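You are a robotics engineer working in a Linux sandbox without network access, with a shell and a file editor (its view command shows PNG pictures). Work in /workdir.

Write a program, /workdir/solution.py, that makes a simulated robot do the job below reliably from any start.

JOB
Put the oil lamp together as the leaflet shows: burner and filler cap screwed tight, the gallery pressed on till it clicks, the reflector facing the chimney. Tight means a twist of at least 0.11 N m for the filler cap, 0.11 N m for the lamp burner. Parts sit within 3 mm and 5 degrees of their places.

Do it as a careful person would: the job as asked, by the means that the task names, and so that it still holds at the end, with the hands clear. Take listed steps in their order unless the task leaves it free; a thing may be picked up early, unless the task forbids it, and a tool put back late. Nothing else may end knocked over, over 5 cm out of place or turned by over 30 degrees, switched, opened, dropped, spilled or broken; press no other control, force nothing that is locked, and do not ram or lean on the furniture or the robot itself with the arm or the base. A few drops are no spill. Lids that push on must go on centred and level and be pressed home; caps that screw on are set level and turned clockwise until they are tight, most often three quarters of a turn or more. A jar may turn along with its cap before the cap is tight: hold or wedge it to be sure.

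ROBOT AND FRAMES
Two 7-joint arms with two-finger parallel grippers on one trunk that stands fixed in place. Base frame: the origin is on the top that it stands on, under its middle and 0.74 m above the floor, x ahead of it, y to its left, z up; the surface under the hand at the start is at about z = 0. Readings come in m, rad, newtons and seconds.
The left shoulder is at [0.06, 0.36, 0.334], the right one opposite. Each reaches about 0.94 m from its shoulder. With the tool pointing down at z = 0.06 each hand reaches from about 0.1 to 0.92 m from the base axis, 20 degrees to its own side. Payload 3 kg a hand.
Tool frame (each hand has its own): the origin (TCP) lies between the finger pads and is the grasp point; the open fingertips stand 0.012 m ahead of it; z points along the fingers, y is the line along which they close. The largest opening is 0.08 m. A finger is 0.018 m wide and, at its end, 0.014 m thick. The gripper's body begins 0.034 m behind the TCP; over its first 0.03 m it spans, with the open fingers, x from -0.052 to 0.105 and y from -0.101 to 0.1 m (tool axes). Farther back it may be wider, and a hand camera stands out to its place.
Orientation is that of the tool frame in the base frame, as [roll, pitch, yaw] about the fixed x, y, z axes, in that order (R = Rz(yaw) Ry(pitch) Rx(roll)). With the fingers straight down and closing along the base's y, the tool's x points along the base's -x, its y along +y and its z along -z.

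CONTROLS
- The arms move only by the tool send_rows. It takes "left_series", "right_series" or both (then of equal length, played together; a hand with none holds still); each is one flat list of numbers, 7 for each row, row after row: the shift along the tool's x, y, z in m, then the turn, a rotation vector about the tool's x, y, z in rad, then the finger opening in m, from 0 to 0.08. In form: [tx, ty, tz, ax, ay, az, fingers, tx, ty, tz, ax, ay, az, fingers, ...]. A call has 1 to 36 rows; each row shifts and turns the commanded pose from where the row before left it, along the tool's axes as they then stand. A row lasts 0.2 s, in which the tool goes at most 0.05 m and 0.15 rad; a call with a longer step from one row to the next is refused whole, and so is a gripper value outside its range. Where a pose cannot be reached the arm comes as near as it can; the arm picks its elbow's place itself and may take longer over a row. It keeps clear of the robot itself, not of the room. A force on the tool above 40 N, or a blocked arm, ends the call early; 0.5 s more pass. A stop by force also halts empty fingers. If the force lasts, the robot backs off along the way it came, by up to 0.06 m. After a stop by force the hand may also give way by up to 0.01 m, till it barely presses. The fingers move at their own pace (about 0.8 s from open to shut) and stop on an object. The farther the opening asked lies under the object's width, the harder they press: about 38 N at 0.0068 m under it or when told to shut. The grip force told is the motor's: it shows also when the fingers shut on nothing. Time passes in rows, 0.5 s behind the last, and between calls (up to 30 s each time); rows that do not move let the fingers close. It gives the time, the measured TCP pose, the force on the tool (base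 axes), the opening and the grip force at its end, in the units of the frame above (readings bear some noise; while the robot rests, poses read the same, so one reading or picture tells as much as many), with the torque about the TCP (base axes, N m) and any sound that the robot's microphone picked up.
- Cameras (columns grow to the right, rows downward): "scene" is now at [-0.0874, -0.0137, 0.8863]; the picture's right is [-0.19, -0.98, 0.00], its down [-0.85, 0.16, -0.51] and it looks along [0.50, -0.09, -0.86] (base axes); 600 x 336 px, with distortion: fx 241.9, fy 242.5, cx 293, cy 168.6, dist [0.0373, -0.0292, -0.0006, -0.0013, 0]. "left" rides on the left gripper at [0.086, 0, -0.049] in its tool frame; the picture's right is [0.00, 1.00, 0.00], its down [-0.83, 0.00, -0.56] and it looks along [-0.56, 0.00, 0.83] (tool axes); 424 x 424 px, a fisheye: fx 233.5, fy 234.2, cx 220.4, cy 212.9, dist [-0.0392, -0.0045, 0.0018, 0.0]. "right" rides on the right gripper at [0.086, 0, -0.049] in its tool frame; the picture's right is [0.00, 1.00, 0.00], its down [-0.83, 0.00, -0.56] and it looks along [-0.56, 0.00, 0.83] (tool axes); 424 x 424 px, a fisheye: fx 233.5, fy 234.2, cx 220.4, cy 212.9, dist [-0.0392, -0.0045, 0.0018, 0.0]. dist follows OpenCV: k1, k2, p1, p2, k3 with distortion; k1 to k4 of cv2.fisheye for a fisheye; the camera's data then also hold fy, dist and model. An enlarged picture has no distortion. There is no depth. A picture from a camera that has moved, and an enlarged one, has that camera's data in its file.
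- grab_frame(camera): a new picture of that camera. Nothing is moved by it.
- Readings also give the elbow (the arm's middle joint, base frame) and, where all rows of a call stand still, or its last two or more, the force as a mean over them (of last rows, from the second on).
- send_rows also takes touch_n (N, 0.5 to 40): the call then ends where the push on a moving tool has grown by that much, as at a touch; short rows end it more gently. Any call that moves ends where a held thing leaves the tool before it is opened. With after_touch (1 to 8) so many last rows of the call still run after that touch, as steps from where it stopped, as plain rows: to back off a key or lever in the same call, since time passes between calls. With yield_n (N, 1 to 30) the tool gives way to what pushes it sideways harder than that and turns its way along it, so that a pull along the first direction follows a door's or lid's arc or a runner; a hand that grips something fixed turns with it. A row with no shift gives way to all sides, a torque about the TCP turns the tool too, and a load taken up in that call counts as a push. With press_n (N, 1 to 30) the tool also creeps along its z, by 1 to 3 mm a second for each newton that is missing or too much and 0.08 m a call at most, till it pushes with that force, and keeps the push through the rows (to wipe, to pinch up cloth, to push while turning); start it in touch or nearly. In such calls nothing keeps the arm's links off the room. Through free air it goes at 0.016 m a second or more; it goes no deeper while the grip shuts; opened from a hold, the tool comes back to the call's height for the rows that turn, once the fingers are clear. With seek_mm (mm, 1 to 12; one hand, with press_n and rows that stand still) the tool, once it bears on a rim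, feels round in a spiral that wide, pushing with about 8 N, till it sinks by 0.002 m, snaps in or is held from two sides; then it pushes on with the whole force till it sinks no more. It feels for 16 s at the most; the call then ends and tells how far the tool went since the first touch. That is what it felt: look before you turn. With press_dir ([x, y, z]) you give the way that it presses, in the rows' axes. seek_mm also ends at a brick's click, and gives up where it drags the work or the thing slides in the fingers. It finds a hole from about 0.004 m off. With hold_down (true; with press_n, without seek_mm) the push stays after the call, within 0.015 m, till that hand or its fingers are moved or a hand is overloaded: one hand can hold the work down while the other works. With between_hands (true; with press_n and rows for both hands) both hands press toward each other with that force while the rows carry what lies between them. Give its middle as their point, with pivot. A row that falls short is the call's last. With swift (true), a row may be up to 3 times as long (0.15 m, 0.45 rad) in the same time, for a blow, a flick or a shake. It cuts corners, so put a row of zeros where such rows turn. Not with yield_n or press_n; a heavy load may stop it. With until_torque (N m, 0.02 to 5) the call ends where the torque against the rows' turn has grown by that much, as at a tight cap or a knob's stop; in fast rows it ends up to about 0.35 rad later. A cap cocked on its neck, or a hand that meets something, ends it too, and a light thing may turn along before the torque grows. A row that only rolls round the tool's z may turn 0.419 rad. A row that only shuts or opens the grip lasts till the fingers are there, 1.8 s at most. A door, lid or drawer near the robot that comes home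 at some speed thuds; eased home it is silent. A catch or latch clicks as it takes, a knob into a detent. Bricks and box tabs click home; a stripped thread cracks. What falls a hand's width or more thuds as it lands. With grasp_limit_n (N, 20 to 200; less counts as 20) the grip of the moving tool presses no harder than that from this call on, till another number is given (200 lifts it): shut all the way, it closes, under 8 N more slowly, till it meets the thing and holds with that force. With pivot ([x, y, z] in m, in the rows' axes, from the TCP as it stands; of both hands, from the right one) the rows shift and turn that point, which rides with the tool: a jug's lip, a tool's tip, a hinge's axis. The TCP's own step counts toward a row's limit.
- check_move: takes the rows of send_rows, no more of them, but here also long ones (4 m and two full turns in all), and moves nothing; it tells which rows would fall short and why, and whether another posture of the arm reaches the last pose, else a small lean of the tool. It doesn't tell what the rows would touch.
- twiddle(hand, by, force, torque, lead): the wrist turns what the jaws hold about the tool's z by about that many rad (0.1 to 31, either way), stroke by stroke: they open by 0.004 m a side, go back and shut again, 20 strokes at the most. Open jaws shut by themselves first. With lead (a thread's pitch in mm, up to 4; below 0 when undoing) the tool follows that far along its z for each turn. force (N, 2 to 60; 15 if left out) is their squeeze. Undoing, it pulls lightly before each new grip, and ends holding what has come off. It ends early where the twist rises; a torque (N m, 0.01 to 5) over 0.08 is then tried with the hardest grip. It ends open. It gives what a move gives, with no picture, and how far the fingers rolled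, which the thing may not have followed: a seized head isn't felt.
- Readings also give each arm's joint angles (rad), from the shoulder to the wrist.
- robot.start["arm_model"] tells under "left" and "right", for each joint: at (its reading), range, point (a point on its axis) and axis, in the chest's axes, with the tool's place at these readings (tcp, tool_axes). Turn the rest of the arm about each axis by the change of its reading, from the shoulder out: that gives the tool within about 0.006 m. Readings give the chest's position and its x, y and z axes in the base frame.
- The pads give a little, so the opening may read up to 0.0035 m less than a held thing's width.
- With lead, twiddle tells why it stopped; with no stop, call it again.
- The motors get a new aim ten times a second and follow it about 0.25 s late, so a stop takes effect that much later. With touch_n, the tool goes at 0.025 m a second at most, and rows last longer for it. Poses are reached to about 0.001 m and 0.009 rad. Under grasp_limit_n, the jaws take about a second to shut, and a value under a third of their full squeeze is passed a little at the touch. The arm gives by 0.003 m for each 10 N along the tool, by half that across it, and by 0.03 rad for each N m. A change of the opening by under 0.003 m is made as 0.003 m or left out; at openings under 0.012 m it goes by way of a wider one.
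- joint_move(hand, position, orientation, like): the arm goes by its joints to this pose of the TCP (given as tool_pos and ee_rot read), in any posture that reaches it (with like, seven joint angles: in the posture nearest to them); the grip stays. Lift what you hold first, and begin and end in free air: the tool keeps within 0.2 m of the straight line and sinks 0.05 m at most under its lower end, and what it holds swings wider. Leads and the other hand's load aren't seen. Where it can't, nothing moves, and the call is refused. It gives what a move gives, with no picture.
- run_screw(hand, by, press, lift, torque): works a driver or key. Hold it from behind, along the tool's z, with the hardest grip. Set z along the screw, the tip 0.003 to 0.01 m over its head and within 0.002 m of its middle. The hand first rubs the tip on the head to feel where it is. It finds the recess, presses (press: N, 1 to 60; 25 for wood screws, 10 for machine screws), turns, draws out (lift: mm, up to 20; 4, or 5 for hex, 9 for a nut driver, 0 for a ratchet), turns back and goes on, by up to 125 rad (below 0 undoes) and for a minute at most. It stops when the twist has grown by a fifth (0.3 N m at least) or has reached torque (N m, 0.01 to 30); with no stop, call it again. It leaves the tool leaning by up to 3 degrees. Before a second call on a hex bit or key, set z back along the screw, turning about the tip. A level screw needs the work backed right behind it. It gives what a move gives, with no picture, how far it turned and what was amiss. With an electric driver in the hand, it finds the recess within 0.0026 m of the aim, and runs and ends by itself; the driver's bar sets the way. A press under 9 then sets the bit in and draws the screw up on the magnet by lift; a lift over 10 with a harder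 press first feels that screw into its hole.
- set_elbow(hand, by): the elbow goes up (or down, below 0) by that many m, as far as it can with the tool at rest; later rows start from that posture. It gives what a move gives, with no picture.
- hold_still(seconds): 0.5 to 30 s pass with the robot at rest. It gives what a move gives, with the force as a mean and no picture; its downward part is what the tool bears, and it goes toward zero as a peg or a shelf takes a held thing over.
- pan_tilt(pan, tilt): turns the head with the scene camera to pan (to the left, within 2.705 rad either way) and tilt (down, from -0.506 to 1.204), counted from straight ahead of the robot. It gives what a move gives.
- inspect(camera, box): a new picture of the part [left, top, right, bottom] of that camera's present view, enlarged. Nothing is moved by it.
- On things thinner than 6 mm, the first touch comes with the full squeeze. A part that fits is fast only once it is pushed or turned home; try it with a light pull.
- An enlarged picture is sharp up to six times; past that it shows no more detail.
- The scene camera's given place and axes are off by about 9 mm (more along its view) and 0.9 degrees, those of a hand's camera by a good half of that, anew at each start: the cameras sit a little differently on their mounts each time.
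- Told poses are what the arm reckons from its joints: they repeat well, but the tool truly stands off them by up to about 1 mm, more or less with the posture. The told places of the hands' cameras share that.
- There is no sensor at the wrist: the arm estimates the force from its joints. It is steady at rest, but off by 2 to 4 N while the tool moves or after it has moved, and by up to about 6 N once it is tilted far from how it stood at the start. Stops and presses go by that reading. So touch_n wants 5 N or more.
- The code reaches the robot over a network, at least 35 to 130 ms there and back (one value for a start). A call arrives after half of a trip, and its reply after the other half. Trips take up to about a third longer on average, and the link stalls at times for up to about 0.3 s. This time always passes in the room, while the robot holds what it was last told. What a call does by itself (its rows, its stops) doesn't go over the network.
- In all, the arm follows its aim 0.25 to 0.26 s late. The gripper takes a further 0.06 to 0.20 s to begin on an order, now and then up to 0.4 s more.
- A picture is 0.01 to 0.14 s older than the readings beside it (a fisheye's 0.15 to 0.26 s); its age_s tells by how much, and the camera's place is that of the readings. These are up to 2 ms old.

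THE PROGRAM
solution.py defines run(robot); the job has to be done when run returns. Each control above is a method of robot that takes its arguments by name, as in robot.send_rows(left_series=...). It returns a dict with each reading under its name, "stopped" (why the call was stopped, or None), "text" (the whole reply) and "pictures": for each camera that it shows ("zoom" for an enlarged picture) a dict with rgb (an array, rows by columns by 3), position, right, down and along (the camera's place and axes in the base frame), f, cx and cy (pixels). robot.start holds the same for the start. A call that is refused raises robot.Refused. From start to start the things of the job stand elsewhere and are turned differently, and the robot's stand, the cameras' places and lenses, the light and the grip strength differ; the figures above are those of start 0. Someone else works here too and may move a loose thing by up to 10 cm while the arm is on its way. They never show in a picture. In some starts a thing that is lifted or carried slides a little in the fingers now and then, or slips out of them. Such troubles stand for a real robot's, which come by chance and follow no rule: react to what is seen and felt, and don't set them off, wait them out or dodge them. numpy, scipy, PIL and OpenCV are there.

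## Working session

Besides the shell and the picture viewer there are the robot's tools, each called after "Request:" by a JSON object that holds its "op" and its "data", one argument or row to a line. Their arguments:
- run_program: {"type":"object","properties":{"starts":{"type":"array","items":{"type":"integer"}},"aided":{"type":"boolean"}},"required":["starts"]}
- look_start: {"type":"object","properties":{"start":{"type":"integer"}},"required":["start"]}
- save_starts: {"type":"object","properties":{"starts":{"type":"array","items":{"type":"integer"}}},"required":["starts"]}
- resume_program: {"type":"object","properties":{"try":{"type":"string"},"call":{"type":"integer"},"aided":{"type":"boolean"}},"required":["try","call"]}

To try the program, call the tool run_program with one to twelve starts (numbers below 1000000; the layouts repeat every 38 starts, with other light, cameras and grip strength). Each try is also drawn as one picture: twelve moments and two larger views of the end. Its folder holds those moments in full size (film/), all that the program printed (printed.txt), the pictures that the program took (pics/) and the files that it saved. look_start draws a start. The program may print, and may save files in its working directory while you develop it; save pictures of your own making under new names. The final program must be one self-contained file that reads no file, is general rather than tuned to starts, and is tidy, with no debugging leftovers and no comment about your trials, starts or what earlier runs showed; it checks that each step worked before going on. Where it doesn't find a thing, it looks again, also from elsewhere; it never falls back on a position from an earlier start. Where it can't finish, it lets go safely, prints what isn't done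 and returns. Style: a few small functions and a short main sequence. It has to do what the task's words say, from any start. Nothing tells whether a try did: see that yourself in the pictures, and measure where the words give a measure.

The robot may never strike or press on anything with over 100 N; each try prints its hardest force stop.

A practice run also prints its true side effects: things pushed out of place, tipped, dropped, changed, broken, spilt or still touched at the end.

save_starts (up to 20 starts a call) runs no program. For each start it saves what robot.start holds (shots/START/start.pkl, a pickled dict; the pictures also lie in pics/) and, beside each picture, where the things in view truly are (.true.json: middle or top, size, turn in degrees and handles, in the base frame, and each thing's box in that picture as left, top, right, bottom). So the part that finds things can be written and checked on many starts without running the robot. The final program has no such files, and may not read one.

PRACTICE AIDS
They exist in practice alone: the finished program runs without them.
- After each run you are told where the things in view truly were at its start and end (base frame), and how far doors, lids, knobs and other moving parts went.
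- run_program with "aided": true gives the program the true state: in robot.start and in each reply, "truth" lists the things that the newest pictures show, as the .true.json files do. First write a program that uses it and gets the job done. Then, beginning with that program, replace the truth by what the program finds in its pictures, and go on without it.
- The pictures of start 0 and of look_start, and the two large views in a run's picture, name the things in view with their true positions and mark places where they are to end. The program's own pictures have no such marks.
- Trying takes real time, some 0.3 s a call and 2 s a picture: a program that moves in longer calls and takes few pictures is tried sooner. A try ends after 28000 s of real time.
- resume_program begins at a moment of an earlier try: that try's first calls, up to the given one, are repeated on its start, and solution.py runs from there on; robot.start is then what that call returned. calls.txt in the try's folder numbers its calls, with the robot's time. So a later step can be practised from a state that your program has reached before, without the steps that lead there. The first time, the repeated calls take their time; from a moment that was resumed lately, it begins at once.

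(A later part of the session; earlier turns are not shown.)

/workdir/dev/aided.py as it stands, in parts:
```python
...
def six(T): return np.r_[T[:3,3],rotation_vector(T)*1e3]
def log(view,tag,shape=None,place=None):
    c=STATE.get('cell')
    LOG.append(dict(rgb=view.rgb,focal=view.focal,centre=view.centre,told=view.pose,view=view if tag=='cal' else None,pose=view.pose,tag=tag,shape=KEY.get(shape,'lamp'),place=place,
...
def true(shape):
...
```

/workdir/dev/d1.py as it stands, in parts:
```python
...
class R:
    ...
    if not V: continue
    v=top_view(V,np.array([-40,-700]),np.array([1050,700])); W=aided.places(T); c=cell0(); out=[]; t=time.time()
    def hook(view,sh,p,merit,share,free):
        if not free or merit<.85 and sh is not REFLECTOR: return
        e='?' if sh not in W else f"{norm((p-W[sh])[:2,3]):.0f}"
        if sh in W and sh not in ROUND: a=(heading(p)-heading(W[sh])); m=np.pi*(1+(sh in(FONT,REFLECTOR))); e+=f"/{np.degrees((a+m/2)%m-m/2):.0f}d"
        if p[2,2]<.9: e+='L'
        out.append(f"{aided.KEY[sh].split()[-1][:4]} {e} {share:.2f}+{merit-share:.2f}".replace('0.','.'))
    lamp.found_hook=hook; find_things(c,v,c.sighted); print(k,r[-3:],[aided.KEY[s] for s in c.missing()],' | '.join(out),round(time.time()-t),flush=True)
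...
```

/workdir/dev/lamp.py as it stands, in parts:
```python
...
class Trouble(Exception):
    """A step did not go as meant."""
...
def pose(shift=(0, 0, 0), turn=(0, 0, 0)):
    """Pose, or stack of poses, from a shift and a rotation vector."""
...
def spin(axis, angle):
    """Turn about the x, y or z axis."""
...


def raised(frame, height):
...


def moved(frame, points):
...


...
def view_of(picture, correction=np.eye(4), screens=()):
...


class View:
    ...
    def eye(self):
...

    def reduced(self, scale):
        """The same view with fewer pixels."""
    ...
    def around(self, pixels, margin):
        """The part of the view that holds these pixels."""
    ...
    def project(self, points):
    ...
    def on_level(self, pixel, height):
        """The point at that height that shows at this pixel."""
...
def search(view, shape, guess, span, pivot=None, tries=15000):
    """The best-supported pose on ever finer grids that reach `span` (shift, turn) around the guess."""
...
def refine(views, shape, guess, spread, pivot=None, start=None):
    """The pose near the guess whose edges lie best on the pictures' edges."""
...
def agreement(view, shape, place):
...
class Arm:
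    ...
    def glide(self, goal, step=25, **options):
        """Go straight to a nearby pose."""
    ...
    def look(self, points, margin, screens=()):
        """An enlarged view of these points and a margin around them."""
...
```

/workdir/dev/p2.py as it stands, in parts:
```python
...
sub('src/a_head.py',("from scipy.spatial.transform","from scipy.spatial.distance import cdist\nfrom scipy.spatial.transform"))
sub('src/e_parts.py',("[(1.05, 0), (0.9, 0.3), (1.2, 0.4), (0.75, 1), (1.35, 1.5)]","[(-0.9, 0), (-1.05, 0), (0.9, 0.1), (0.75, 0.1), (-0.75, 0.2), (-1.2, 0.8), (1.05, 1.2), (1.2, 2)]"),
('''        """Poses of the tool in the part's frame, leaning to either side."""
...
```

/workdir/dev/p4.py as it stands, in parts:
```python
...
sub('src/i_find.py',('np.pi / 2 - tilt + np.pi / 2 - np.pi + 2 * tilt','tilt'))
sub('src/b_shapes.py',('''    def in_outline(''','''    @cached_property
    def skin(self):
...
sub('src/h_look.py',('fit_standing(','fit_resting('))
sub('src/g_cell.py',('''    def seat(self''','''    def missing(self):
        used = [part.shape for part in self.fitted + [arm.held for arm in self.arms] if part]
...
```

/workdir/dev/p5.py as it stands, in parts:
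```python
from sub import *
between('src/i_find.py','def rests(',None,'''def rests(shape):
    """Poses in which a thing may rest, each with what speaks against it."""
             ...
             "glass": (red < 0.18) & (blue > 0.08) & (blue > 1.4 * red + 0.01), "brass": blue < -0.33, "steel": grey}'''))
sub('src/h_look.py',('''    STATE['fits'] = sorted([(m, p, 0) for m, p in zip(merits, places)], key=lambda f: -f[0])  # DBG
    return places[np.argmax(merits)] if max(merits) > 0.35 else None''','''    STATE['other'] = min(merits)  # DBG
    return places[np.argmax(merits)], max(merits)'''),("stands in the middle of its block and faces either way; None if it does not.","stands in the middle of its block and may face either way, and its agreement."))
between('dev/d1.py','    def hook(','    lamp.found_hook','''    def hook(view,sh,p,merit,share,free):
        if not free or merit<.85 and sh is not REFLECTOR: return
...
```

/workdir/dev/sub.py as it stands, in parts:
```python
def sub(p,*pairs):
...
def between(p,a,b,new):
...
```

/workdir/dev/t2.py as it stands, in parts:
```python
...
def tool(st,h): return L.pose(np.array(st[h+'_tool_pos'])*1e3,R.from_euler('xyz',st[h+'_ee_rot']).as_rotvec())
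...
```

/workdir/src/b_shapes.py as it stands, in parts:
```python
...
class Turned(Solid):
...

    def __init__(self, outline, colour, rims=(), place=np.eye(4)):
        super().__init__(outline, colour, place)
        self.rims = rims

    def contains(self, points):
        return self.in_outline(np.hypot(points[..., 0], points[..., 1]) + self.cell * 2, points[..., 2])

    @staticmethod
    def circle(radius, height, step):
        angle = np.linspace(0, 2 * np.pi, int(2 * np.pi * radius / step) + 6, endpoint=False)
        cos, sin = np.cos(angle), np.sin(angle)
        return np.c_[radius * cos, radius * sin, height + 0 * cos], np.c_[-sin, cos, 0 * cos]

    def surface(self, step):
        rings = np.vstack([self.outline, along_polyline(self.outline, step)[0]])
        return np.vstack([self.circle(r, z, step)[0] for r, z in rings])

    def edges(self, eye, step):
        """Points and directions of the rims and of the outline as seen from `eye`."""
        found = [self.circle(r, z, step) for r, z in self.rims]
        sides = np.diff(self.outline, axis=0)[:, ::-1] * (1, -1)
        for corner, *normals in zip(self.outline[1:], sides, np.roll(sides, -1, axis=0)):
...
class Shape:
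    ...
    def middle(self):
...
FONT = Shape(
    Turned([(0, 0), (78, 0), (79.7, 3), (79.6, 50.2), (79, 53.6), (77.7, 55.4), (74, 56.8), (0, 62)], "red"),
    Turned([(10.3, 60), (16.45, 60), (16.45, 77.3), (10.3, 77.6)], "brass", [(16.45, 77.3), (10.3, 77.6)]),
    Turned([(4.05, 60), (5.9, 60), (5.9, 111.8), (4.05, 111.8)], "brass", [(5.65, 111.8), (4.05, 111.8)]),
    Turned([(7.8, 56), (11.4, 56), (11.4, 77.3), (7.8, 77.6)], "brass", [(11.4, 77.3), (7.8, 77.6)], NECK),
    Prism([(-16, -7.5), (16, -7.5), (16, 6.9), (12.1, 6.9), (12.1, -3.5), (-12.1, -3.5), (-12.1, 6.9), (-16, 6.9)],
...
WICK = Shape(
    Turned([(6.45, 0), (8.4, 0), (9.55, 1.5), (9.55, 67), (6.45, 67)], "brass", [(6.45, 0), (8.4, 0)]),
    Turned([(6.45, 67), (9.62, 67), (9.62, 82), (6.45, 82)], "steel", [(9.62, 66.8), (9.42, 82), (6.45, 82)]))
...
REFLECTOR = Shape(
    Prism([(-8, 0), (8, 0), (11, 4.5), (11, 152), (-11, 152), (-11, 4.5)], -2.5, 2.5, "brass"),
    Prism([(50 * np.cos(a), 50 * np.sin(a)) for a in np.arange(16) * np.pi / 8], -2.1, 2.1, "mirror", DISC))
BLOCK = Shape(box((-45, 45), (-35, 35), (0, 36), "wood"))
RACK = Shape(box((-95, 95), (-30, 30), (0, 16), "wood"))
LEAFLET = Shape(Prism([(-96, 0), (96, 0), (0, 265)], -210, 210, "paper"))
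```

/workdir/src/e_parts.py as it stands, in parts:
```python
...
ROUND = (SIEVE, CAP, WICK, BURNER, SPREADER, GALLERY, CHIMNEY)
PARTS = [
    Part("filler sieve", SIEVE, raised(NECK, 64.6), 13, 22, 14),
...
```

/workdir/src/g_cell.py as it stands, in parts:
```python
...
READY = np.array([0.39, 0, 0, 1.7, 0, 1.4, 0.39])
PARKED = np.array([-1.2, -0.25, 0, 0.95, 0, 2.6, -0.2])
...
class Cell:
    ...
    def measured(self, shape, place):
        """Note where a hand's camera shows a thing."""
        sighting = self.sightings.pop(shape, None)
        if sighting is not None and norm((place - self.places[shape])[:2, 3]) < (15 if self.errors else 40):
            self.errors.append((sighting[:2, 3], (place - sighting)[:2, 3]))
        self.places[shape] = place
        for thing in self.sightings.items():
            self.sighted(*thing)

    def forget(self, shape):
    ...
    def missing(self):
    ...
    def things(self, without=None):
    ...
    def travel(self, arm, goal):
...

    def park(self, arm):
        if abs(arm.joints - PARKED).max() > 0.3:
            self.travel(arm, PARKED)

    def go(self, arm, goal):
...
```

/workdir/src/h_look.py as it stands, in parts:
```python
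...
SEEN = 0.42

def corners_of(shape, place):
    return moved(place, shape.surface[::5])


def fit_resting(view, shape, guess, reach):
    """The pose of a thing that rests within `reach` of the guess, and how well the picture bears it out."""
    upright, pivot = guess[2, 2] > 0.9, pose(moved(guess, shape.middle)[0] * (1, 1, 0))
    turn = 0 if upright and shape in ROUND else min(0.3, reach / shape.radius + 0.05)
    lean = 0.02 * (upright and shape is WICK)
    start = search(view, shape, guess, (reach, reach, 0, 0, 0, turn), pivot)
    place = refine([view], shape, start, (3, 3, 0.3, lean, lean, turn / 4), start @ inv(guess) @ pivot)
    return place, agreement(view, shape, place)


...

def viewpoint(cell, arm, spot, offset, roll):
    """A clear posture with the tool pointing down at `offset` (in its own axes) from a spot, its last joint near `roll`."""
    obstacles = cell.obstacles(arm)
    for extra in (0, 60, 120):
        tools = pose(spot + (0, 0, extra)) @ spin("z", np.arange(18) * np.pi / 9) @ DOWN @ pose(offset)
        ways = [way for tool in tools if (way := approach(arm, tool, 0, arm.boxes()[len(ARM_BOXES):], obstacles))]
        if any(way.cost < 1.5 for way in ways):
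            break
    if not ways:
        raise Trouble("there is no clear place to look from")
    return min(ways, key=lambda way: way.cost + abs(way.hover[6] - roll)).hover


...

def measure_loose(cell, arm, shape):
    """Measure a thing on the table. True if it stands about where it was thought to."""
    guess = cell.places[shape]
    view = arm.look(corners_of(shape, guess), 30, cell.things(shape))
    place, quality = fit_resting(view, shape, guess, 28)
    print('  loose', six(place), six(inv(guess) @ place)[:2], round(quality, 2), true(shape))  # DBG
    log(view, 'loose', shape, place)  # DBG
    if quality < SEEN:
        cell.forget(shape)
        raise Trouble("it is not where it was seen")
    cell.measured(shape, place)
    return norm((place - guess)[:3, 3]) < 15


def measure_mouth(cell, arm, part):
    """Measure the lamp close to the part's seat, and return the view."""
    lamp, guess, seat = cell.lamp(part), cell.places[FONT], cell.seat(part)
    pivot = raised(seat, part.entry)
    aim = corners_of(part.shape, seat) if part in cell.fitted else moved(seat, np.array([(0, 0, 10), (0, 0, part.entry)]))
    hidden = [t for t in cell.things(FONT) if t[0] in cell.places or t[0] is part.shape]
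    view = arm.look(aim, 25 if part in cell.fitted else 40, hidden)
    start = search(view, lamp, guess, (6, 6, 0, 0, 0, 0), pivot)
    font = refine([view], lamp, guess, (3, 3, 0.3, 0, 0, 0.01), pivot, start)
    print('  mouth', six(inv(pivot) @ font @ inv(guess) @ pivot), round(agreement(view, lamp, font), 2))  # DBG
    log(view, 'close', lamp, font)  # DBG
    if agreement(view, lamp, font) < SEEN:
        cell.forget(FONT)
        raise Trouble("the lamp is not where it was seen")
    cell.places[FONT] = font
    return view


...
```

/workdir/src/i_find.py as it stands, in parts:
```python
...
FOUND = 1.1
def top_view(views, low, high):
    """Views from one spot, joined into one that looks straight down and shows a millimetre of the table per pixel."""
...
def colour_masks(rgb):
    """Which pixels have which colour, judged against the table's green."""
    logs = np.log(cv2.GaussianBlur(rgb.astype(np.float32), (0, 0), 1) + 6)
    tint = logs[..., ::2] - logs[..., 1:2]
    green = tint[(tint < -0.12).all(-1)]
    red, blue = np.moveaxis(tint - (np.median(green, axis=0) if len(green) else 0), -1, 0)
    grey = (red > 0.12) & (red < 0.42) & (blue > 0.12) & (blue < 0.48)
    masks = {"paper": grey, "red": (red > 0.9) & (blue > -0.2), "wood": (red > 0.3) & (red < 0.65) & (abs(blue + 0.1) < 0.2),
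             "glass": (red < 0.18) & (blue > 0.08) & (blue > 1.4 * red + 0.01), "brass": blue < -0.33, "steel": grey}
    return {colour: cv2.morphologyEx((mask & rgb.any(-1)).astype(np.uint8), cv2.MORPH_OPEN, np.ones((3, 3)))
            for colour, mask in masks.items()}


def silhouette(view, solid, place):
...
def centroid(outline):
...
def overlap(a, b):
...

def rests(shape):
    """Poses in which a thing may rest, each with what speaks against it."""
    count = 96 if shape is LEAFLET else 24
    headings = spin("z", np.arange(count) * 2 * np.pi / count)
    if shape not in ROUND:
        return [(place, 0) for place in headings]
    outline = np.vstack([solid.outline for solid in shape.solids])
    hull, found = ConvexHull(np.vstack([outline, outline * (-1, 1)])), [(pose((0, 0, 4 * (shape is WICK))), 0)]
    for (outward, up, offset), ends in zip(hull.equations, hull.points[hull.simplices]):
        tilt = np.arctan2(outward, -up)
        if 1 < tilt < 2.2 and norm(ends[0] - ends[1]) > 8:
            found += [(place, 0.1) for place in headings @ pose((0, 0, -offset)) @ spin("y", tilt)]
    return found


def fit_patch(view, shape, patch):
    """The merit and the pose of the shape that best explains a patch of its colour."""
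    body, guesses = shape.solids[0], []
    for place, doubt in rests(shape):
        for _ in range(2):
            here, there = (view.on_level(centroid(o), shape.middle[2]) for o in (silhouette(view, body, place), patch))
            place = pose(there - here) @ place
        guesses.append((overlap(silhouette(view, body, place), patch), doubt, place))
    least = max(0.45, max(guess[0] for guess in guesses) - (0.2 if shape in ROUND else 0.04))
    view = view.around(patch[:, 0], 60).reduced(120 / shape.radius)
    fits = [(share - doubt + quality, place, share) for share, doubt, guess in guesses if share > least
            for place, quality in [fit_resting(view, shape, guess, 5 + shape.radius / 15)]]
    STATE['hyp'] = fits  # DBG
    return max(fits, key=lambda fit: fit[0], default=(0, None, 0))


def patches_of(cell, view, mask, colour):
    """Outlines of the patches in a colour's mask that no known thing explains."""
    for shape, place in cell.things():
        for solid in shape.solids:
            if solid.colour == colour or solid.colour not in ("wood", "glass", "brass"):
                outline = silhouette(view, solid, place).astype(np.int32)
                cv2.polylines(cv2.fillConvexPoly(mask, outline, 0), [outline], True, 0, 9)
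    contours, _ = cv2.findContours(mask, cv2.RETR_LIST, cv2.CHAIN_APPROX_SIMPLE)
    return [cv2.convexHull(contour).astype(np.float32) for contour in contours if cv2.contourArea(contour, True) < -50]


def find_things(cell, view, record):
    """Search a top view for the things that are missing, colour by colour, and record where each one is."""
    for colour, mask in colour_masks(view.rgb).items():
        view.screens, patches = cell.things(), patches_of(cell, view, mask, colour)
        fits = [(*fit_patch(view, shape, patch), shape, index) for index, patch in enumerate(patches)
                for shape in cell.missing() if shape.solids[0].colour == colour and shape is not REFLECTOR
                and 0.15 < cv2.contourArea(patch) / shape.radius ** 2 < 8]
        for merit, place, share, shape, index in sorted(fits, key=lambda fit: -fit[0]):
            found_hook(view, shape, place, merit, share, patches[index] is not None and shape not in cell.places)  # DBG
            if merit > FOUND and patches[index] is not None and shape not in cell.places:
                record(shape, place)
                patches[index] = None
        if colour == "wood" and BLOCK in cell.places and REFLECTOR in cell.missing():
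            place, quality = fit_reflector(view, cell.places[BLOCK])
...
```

View /workdir/pics/a.png

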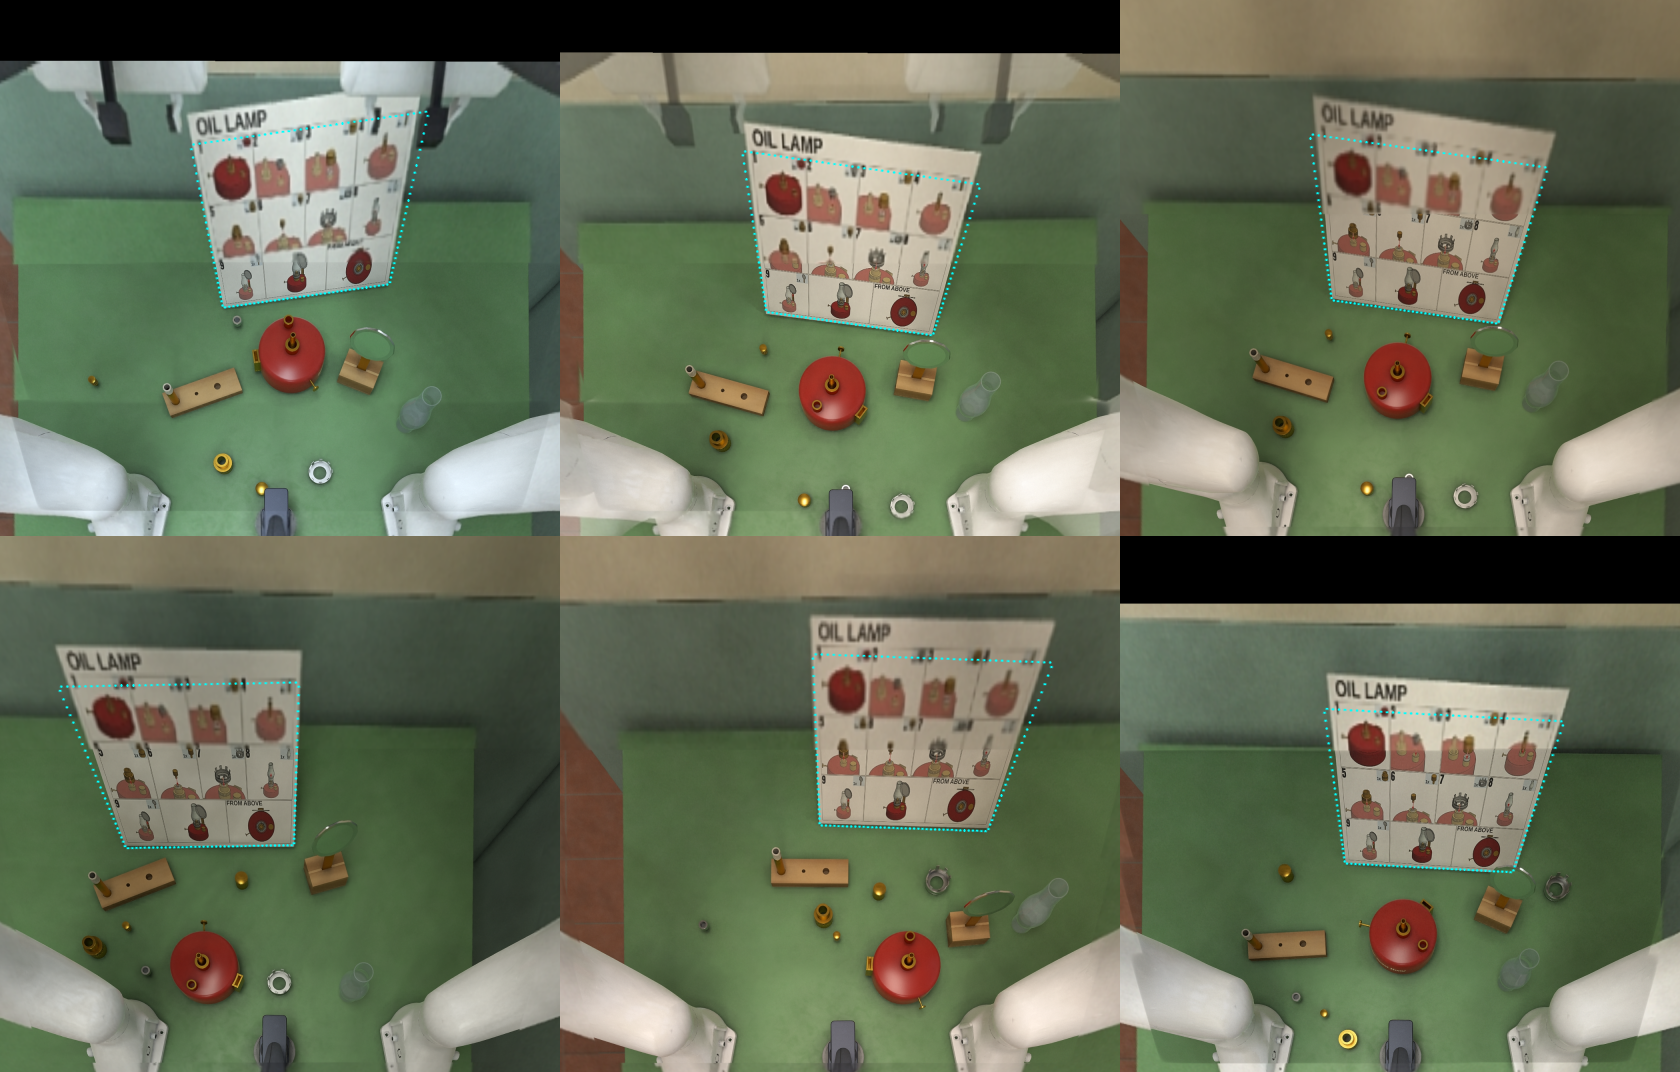

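```bash
cd /workdir/dev; cat > p6.py <<'E'
from sub import *
sub('src/b_shapes.py',("(96, 0), (0, 265)]","(96, 0), (57, 265)]"))
sub('src/e_parts.py',("PARTS = [","HOLDERS = {REFLECTOR: (BLOCK, pose((0, 0, 4))), WICK: (RACK, pose((-70, 0, 4)))}\nPARTS = ["))
between('src/h_look.py','def fit_resting(','def viewpoint(','''def rests(shape):
    """Poses in which a thing may rest on the table, each with what speaks against it."""
    count = 96 if shape is LEAFLET else 24
    headings = spin("z", np.arange(count) * 2 * np.pi / count)
    if shape not in ROUND:
        return [(place, 0) for place in headings]
    outline = np.vstack([solid.outline for solid in shape.solids])
    hull, found = ConvexHull(np.vstack([outline, outline * (-1, 1)])), [(np.eye(4), 0.3 * (shape in HOLDERS))]
    for (outward, up, offset), ends in zip(hull.equations, hull.points[hull.simplices]):
        tilt = np.arctan2(outward, -up)
        if 1 < tilt < 2.2 and norm(ends[0] - ends[1]) > 8:
            found += [(place, 0.08) for place in headings @ pose((0, 0, -offset)) @ spin("y", tilt)]
    return found


def fit_resting(view, shape, guess, reach):
    """How well the picture bears out a thing that rests within `reach` of the guess, and its pose."""
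    upright, pivot = guess[2, 2] > 0.9, pose(moved(guess, shape.middle)[0] * (1, 1, 0))
    turn = 0 if upright and shape in ROUND else min(0.3, reach / shape.radius + 0.05)
    lean = 0.02 * (upright and shape is WICK)
    start = search(view, shape, guess, (reach, reach, 0, 0, 0, turn), pivot)
    place = refine([view], shape, start, (3, 3, 0.3, lean, lean, turn / 4), start @ inv(guess) @ pivot)
    return agreement(view, shape, place), place


def fit_in_holder(view, shape, holder):
    """The same for a part that stands in its holder, which looks alike from both ends."""
    guesses = holder @ spin("z", np.array([0, np.pi])) @ HOLDERS[shape][1]
    play = (0, 1.5, 0, 0.025, 0, 0.04) if shape is REFLECTOR else (3, 3, 0, 0, 0, 0)
    view = view.around(view.project(corners_of(shape, guesses).reshape(-1, 3)), 30)
    places = [refine([view], shape, guess, np.array(play) / 2 + (0.3, 0.3, 0.3, 0.005, 0.005, 0),
                     start=search(view, shape, guess, play)) for guess in guesses]
    STATE['other'] = min([agreement(view, shape, place) for place in places])  # DBG
    return best_of((agreement(view, shape, place), place) for place in places)


''')
sub('src/h_look.py',('''def corners_of(''','''def best_of(options):
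    """Of (merit, ...) tuples, the one with the highest merit."""
    return max(options, key=lambda option: option[0], default=(0, None))


def corners_of('''))
between('src/h_look.py','def measure_loose(','def measure_mouth(','''def measure_loose(cell, arm, shape):
    """Measure a part that is to be picked up. True if it rests about as it was thought to."""
    guess = cell.places[shape]
    view = arm.look(corners_of(shape, guess), 30, cell.things(shape))
    if shape is REFLECTOR:
        _, cell.places[BLOCK] = fit_resting(view, BLOCK, guess @ inv(HOLDERS[shape][1]), 20)
        quality, place = fit_in_holder(view, shape, cell.places[BLOCK])
        print('  block', round(_, 2), round(STATE['other'], 2), true(BLOCK))  # DBG
    else:
        quality, place = fit_resting(view, shape, guess, 28)
    print('  loose', six(place), six(inv(guess) @ place)[:2], round(quality, 2), true(shape))  # DBG
    if quality < 0.55 and shape in ROUND and place[2, 3] < 40:
        spot = moved(place, shape.middle)[0]
        others = [(doubt, *fit_resting(view, shape, pose((spot - moved(rest, shape.middle)[0]) * (1, 1, 0)) @ rest, 10))
                  for rest, doubt in rests(shape)]
        quality, place = best_of([(quality, place)] + [(merit - doubt, other) for doubt, merit, other in others])
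        print('  other', place[:3, 2], round(quality, 2), round(max(m for d, m, o in others if d), 2))  # DBG
    log(view, 'loose', shape, place)  # DBG
    if quality < SEEN:
        cell.forget(shape)
        raise Trouble("it is not where it was seen")
    cell.measured(shape, place)
    return norm(corners_of(shape, place) - corners_of(shape, guess), axis=1).max() < 15 and place[:3, 2] @ guess[:3, 2] > 0.98


''')
between('src/i_find.py','def rests(',None,'''def fit_patch(view, shape, patch):
    """The merit and the pose of the shape that best explains a patch of its colour."""
    body, guesses = shape.solids[0], []
    for place, doubt in rests(shape):
        for _ in range(2):
            here, there = (view.on_level(centroid(o), shape.middle[2]) for o in (silhouette(view, body, place), patch))
            place = pose(there - here) @ place
        guesses.append((overlap(silhouette(view, body, place), patch) - doubt, place))
    guesses = sorted(guesses, key=lambda guess: -guess[0])[:24 if shape is FONT else 4]
    view = view.around(patch[:, 0], 60).reduced(120 / shape.radius)
    return best_of((share + quality, place) for share, guess in guesses if share > 0.4
                   for quality, place in [fit_resting(view, shape, guess, 5 + shape.radius / 15)])


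def patches_of(cell, view, mask, colour):
    """Outlines of the patches in a colour's mask that no known thing explains."""
    for shape, place in cell.things():
        for solid in shape.solids:
            if solid.colour == colour or solid.colour not in ("wood", "glass", "brass"):
                outline = silhouette(view, solid, place).astype(np.int32)
                cv2.polylines(cv2.fillConvexPoly(mask, outline, 0), [outline], True, 0, 9)
    contours, _ = cv2.findContours(mask, cv2.RETR_LIST, cv2.CHAIN_APPROX_SIMPLE)
    return [cv2.convexHull(contour).astype(np.float32) for contour in contours if cv2.contourArea(contour, True) < -50]


def find_things(cell, view, record):
    """Search a top view for the things that are missing, colour by colour, and record where each one is."""
    for colour, mask in colour_masks(view.rgb).items():
        view.screens = cell.things()
        for shape, (holder, _) in HOLDERS.items():
            if colour == "glass" and shape in cell.missing() and holder in cell.places:
                quality, place = fit_in_holder(view, shape, cell.places[holder])
                found_hook(view, shape, place, quality, True)  # DBG
                if quality > SEEN:
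                    record(shape, place)
        patches = patches_of(cell, view, mask, colour)
        fits = [(*fit_patch(view, shape, patch), shape, index) for index, patch in enumerate(patches)
                for shape in cell.missing() if shape.solids[0].colour == colour and shape is not REFLECTOR
                and 0.15 < cv2.contourArea(patch) / shape.radius ** 2 < 8]
        for merit, place, shape, index in sorted(fits, key=lambda fit: -fit[0]):
            found_hook(view, shape, place, merit, merit > 0.85 and patches[index] is not None and shape not in cell.places)  # DBG
            if merit > FOUND and patches[index] is not None and shape not in cell.places and place[0, 3] < 730:
                record(shape, place)
                patches[index] = None


def survey(cell):
    """Raise both hands out of the way and find what the head's camera shows."""
    robot = cell.robot
    for arm in sorted(cell.arms, key=lambda arm: arm.side * arm.tool[1, 3]):
        arm.glide(raised(arm.tool, max(1, 400 - arm.tool[2, 3])), step=40)
        cell.travel(arm, READY)
    robot.pan_tilt(pan=0, tilt=1.15)
    picture = robot.grab_frame(camera="scene")["pictures"]["scene"]
    whole, half = view_of(picture), picture["f"] * np.array([0.28, 0.157])
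    middles = whole.project(np.array([(x, y, 0) for x in (110, 320, 550, 880) for y in (390, 10, -370)]))
    boxes = np.c_[middles - half, middles + half].clip(0, np.tile(whole.size, 2)).astype(int).tolist()
    tiles = [view_of(robot.inspect(camera="scene", box=box_)["pictures"]["zoom"]) for box_ in boxes]
    for v in [whole] + tiles: log(v, 'A')  # DBG
    cell.places, cell.sightings, cell.errors = {}, {}, []
    find_things(cell, top_view([whole, *tiles], np.array([-40, -700]), np.array([1250, 700])), cell.sighted)


def look_around(cell, wanted, near):
    """Look down with a free hand's camera, from near a spot outwards, until the wanted things are found."""
    grid = [np.array([x, y, 0.0]) for x in (130, 330, 530) for y in (-480, -240, 0, 240, 480)]
    spots = [near * (1, 1, 0), *sorted(grid, key=lambda spot: norm(spot - near))]
    for roll, spot in product((-2.2, 0.8), spots):
        if not set(wanted) & set(cell.missing()):
            break
        arm = min(cell.arms, key=lambda arm: (arm.held is not None, -arm.side * spot[1] + 200 * cell.parked(arm)))
        with suppress(Trouble):
            cell.go(arm, viewpoint(cell, arm, spot, (0, 0, -330), roll))
            view = arm.look(spot, 190)
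            log(view, 'hand')  # DBG
            find_things(cell, top_view([view], spot[:2] - 260, spot[:2] + 260), cell.measured)


''')
sub('src/i_find.py',("grey = (red > 0.12) & (red < 0.42) & (blue > 0.12) & (blue < 0.48)","grey = (red > 0.1) & (blue > 0.7 * red) & (blue > 0.1) & (blue < 0.48)"))
sub('src/g_cell.py',('''    def park(self, arm):
        if abs(arm.joints - PARKED).max() > 0.3:
''','''    @staticmethod
    def parked(arm):
        return abs(arm.joints - PARKED).max() < 0.3

    def park(self, arm):
        if not self.parked(arm):
'''),('''        if sighting is not None and norm(''','''        if sighting is not None and shape in self.places and norm('''))
sub('dev/d1.py',("def hook(view,sh,p,merit,share,free):","def hook(view,sh,p,merit,free):"),("if not free or merit<.85 and sh is not REFLECTOR: return","if not free: return"),
(''' {share:.2f}+{merit-share:.2f}".replace('0.','.'))''',''' {merit:.2f}"+(f"({aided.STATE['other']:.2f})" if merit<1 and sh in HOLDERS else ''))'''),("1050,700","1250,700"),("[:10]","[:13]"))
E
python3 p6.py; python3 build.py; (python3 d1.py "range(0,12)" > d1a.txt &  python3 d1.py "range(12,24)" > d1b.txt; wait); cat d1a.txt d1b.txt | sed 's/\/-\?[01]d//g; s/ 0\./ ./g'
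```

```text
0 t10 ['filler sieve'] leaf 754/-24d 1.12 | font 19 1.73 | rack 19 1.74 | bloc 22 1.68 | refl 23 .57(0.17) | wick 17 .88(0.08) | chim 19 1.39 | cap 19 1.78 | burn 17 1.74 | spre 19 1.56 | gall 22 1.77 10
1 t26 [] leaf 617/-27d 1.11 | font 9 1.66 | rack 9 1.73 | bloc 8 1.68 | refl 8 .57(0.32) | wick 10 .89(0.07) | chim 13 1.40 | cap 5 1.89 | burn 13 1.79 | spre 11 1.70 | gall 12 1.75 | siev 12 1.63 15
2 t33 [] leaf 792/-24d 1.10 | font 6 1.68 | rack 13 1.78 | bloc 8 1.73 | refl 6 .60(0.22) | wick 14 .87(0.10) | chim 6 1.64 | cap 6 1.76 | burn 9 1.73 | spre 12 1.66 | gall 10 1.67 | siev 9 1.57 13
3 rt5 ['lamp leaflet'] leaf 666/-36d 1.09 | font 5 1.75 | rack 4 1.83 | bloc 6 1.79 | refl 5 .64(0.22) | wick 4 .90(0.04) | chim 6 1.60 | cap 4 1.83 | burn 4 1.76 | spre 4 1.71 | gall 6 1.81 | siev 2 1.43 8
4 t38 [] leaf 34 1.54 | font 13 1.74 | rack 15 1.89 | bloc 16 1.65 | refl 16 .57(0.14) | wick 14 .90(0.06) | chim 16 1.69 | cap 16 1.85 | burn 13 1.77 | spre 13 1.69 | gall 17 1.71 | siev 10 1.40 10
5 t48 [] leaf 39/-9d 1.14 | font 9 1.78 | rack 7 1.74 | bloc 9 1.71 | refl 10 .58(0.29) | wick 6 .88(0.10) | chim 8 1.40 | cap 7 1.80 | burn 5 1.76 | spre 7 1.64 | siev 7 1.80 | gall 9 1.78 11
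6 t49 ['lamp leaflet'] leaf 630/-34d 1.07 | leaf 815/79d .94 | font 26 1.78 | rack 31 1.84 | bloc 31 1.76 | refl 32 .51(0.31) | wick 33 .88(0.19) | chim 25 1.57 | cap 28 1.83 | burn 37 1.82 | spre 33 1.71 | siev 28 1.81 | gall 31 1.72 12
7 t55 ['lamp leaflet'] leaf 676/-17d 1.09 | font 15 1.72 | rack 20 1.73 | bloc 18 1.71 | refl 18 .64(0.13) | wick 23 .82(0.09) | chim 14 1.42 | cap 21 1.78 | burn 26 1.73 | spre 26 1.65 | gall 20 1.75 | siev 28 1.29 8
8 t60 ['lamp leaflet'] leaf 806/-34d 1.08 | leaf 681/82d .88 | font 24 1.71 | rack 19 1.78 | bloc 24 1.66 | refl 24 .66(0.17) | wick 19 .89(0.08) | chim 24 1.55 | burn 17 1.79 | spre 19 1.66 | cap 15 1.38 | gall 19 1.81 | siev 23 1.52 11
9 t62 ['lamp leaflet'] leaf 739/-18d 1.05 | leaf 679/50d .91 | font 19 1.70 | rack ? 1.83 | bloc 19 1.72 | refl 18 .63(0.27) | wick 24 .86(0.09) | chim 18 1.58 | cap 18 1.78 | burn 22 1.74 | spre 24 1.71 | gall 16 1.80 | siev 439 1.50 8
10 t64 [] leaf 60/-3d 1.35 | font 32 1.67 | bloc 34 1.71 | rack 37 1.71 | refl 34 .55(0.19) | wick 36 .84(0.08) | chim 25 1.39 | cap 36 1.85 | burn 35 1.74 | spre 35 1.62 | gall 30 1.78 | siev 34 1.64 17
11 t74 ['lamp leaflet'] leaf 760/-32d 1.06 | leaf 678/18d 1.04 | leaf 62/-9d .99 | font 16 1.73 | rack 19 1.77 | bloc 17 1.64 | refl 17 .58(0.20) | wick 19 .88(0.04) | chim 15 1.58 | cap 22 1.88 | burn 20 1.77 | spre 16 1.69 | gall 16 1.80 | siev 21 1.47 10
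12 100 ['lamp leaflet', 'filler sieve'] leaf 688/-24d 1.06 | leaf 665/41d .98 | font 17 1.73 | rack 18 1.83 | bloc 15 1.76 | refl 16 .63(0.29) | wick 19 .86(0.07) | chim 13 1.54 | cap 14 1.77 | burn 17 1.74 | spre 18 1.68 | gall 12 1.78 10
13 102 [] leaf 16/-3d 1.64 | font 13 1.69 | rack 15 1.76 | bloc 11 1.70 | refl 12 .55(0.14) | wick 16 .87(0.06) | chim 13 1.37 | cap 12 1.84 | burn 17 1.77 | spre 15 1.73 | gall 13 1.81 | siev 15 1.58 10
14 110 [] leaf 697/14d 1.15 | font 6 1.74 | bloc 9 1.76 | rack ? 1.75 | refl 9 .64(0.22) | wick 8 .84(0.18) | chim 8 1.63 | burn 5 1.83 | cap 6 1.79 | spre 9 1.68 | siev 6 1.84 | gall 7 1.68 9
16 113 ['lamp leaflet'] leaf 651/-28d 1.09 | leaf 786/22d 1.07 | font 14 1.69 | rack 12 1.74 | bloc 16 1.70 | refl 15 .58(0.29) | wick 11 .85(0.08) | chim 16 1.51 | cap 12 1.87 | burn 12 1.79 | spre 12 1.73 | gall 16 1.79 | siev 495 1.50 11
17 t76 [] leaf 847/-23d 1.18 | font 8 1.74 | rack 9 1.88 | bloc 6 1.65 | refl 5 .65(0.26) | wick 10 .89(0.05) | chim 6 1.70 | cap 6 1.83 | burn 9 1.77 | spre 8 1.71 | gall 6 1.70 | siev 13 1.41 10
18 t77 [] leaf 720/-28d 1.12 | font 22 1.71 | rack 25 1.71 | bloc ? 1.64 | refl 20 .53(0.24) | wick 25 .90(0.08) | chim 19 1.33 | cap 22 1.84 | burn 24 1.73 | spre 22 1.69 | gall 24 1.67 | siev 23 1.43 16
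19 t79 [] leaf 5 1.61 | font 6 1.78 | rack 4 1.79 | bloc 9 1.71 | refl 8 .64(0.32) | wick 4 .86(0.07) | chim 8 1.47 | cap 5 1.86 | spre 3 1.72 | burn 4 1.64 | siev 3 1.69 | gall 11 1.59 13
21 t87 ['filler sieve'] leaf 643/-33d 1.12 | font 14 1.79 | rack 11 1.87 | bloc 14 1.82 | refl 14 .61(0.30) | wick 11 .86(0.18) | chim 16 1.58 | cap 12 1.79 | burn 11 1.77 | spre 13 1.65 | gall 14 1.73 | siev 222L .95 | siev 1021 .93 13
23 t99 [] leaf 629/28d 1.12 | font 8/-2d 1.78 | bloc 2 1.71 | rack 12 1.68 | refl 3 .59(0.21) | wick 14 .87(0.08) | chim 1 1.46 | cap 21 1.88 | burn 16 1.79 | spre 9 1.73 | siev 9 1.88 | gall 6 1.78 12
```

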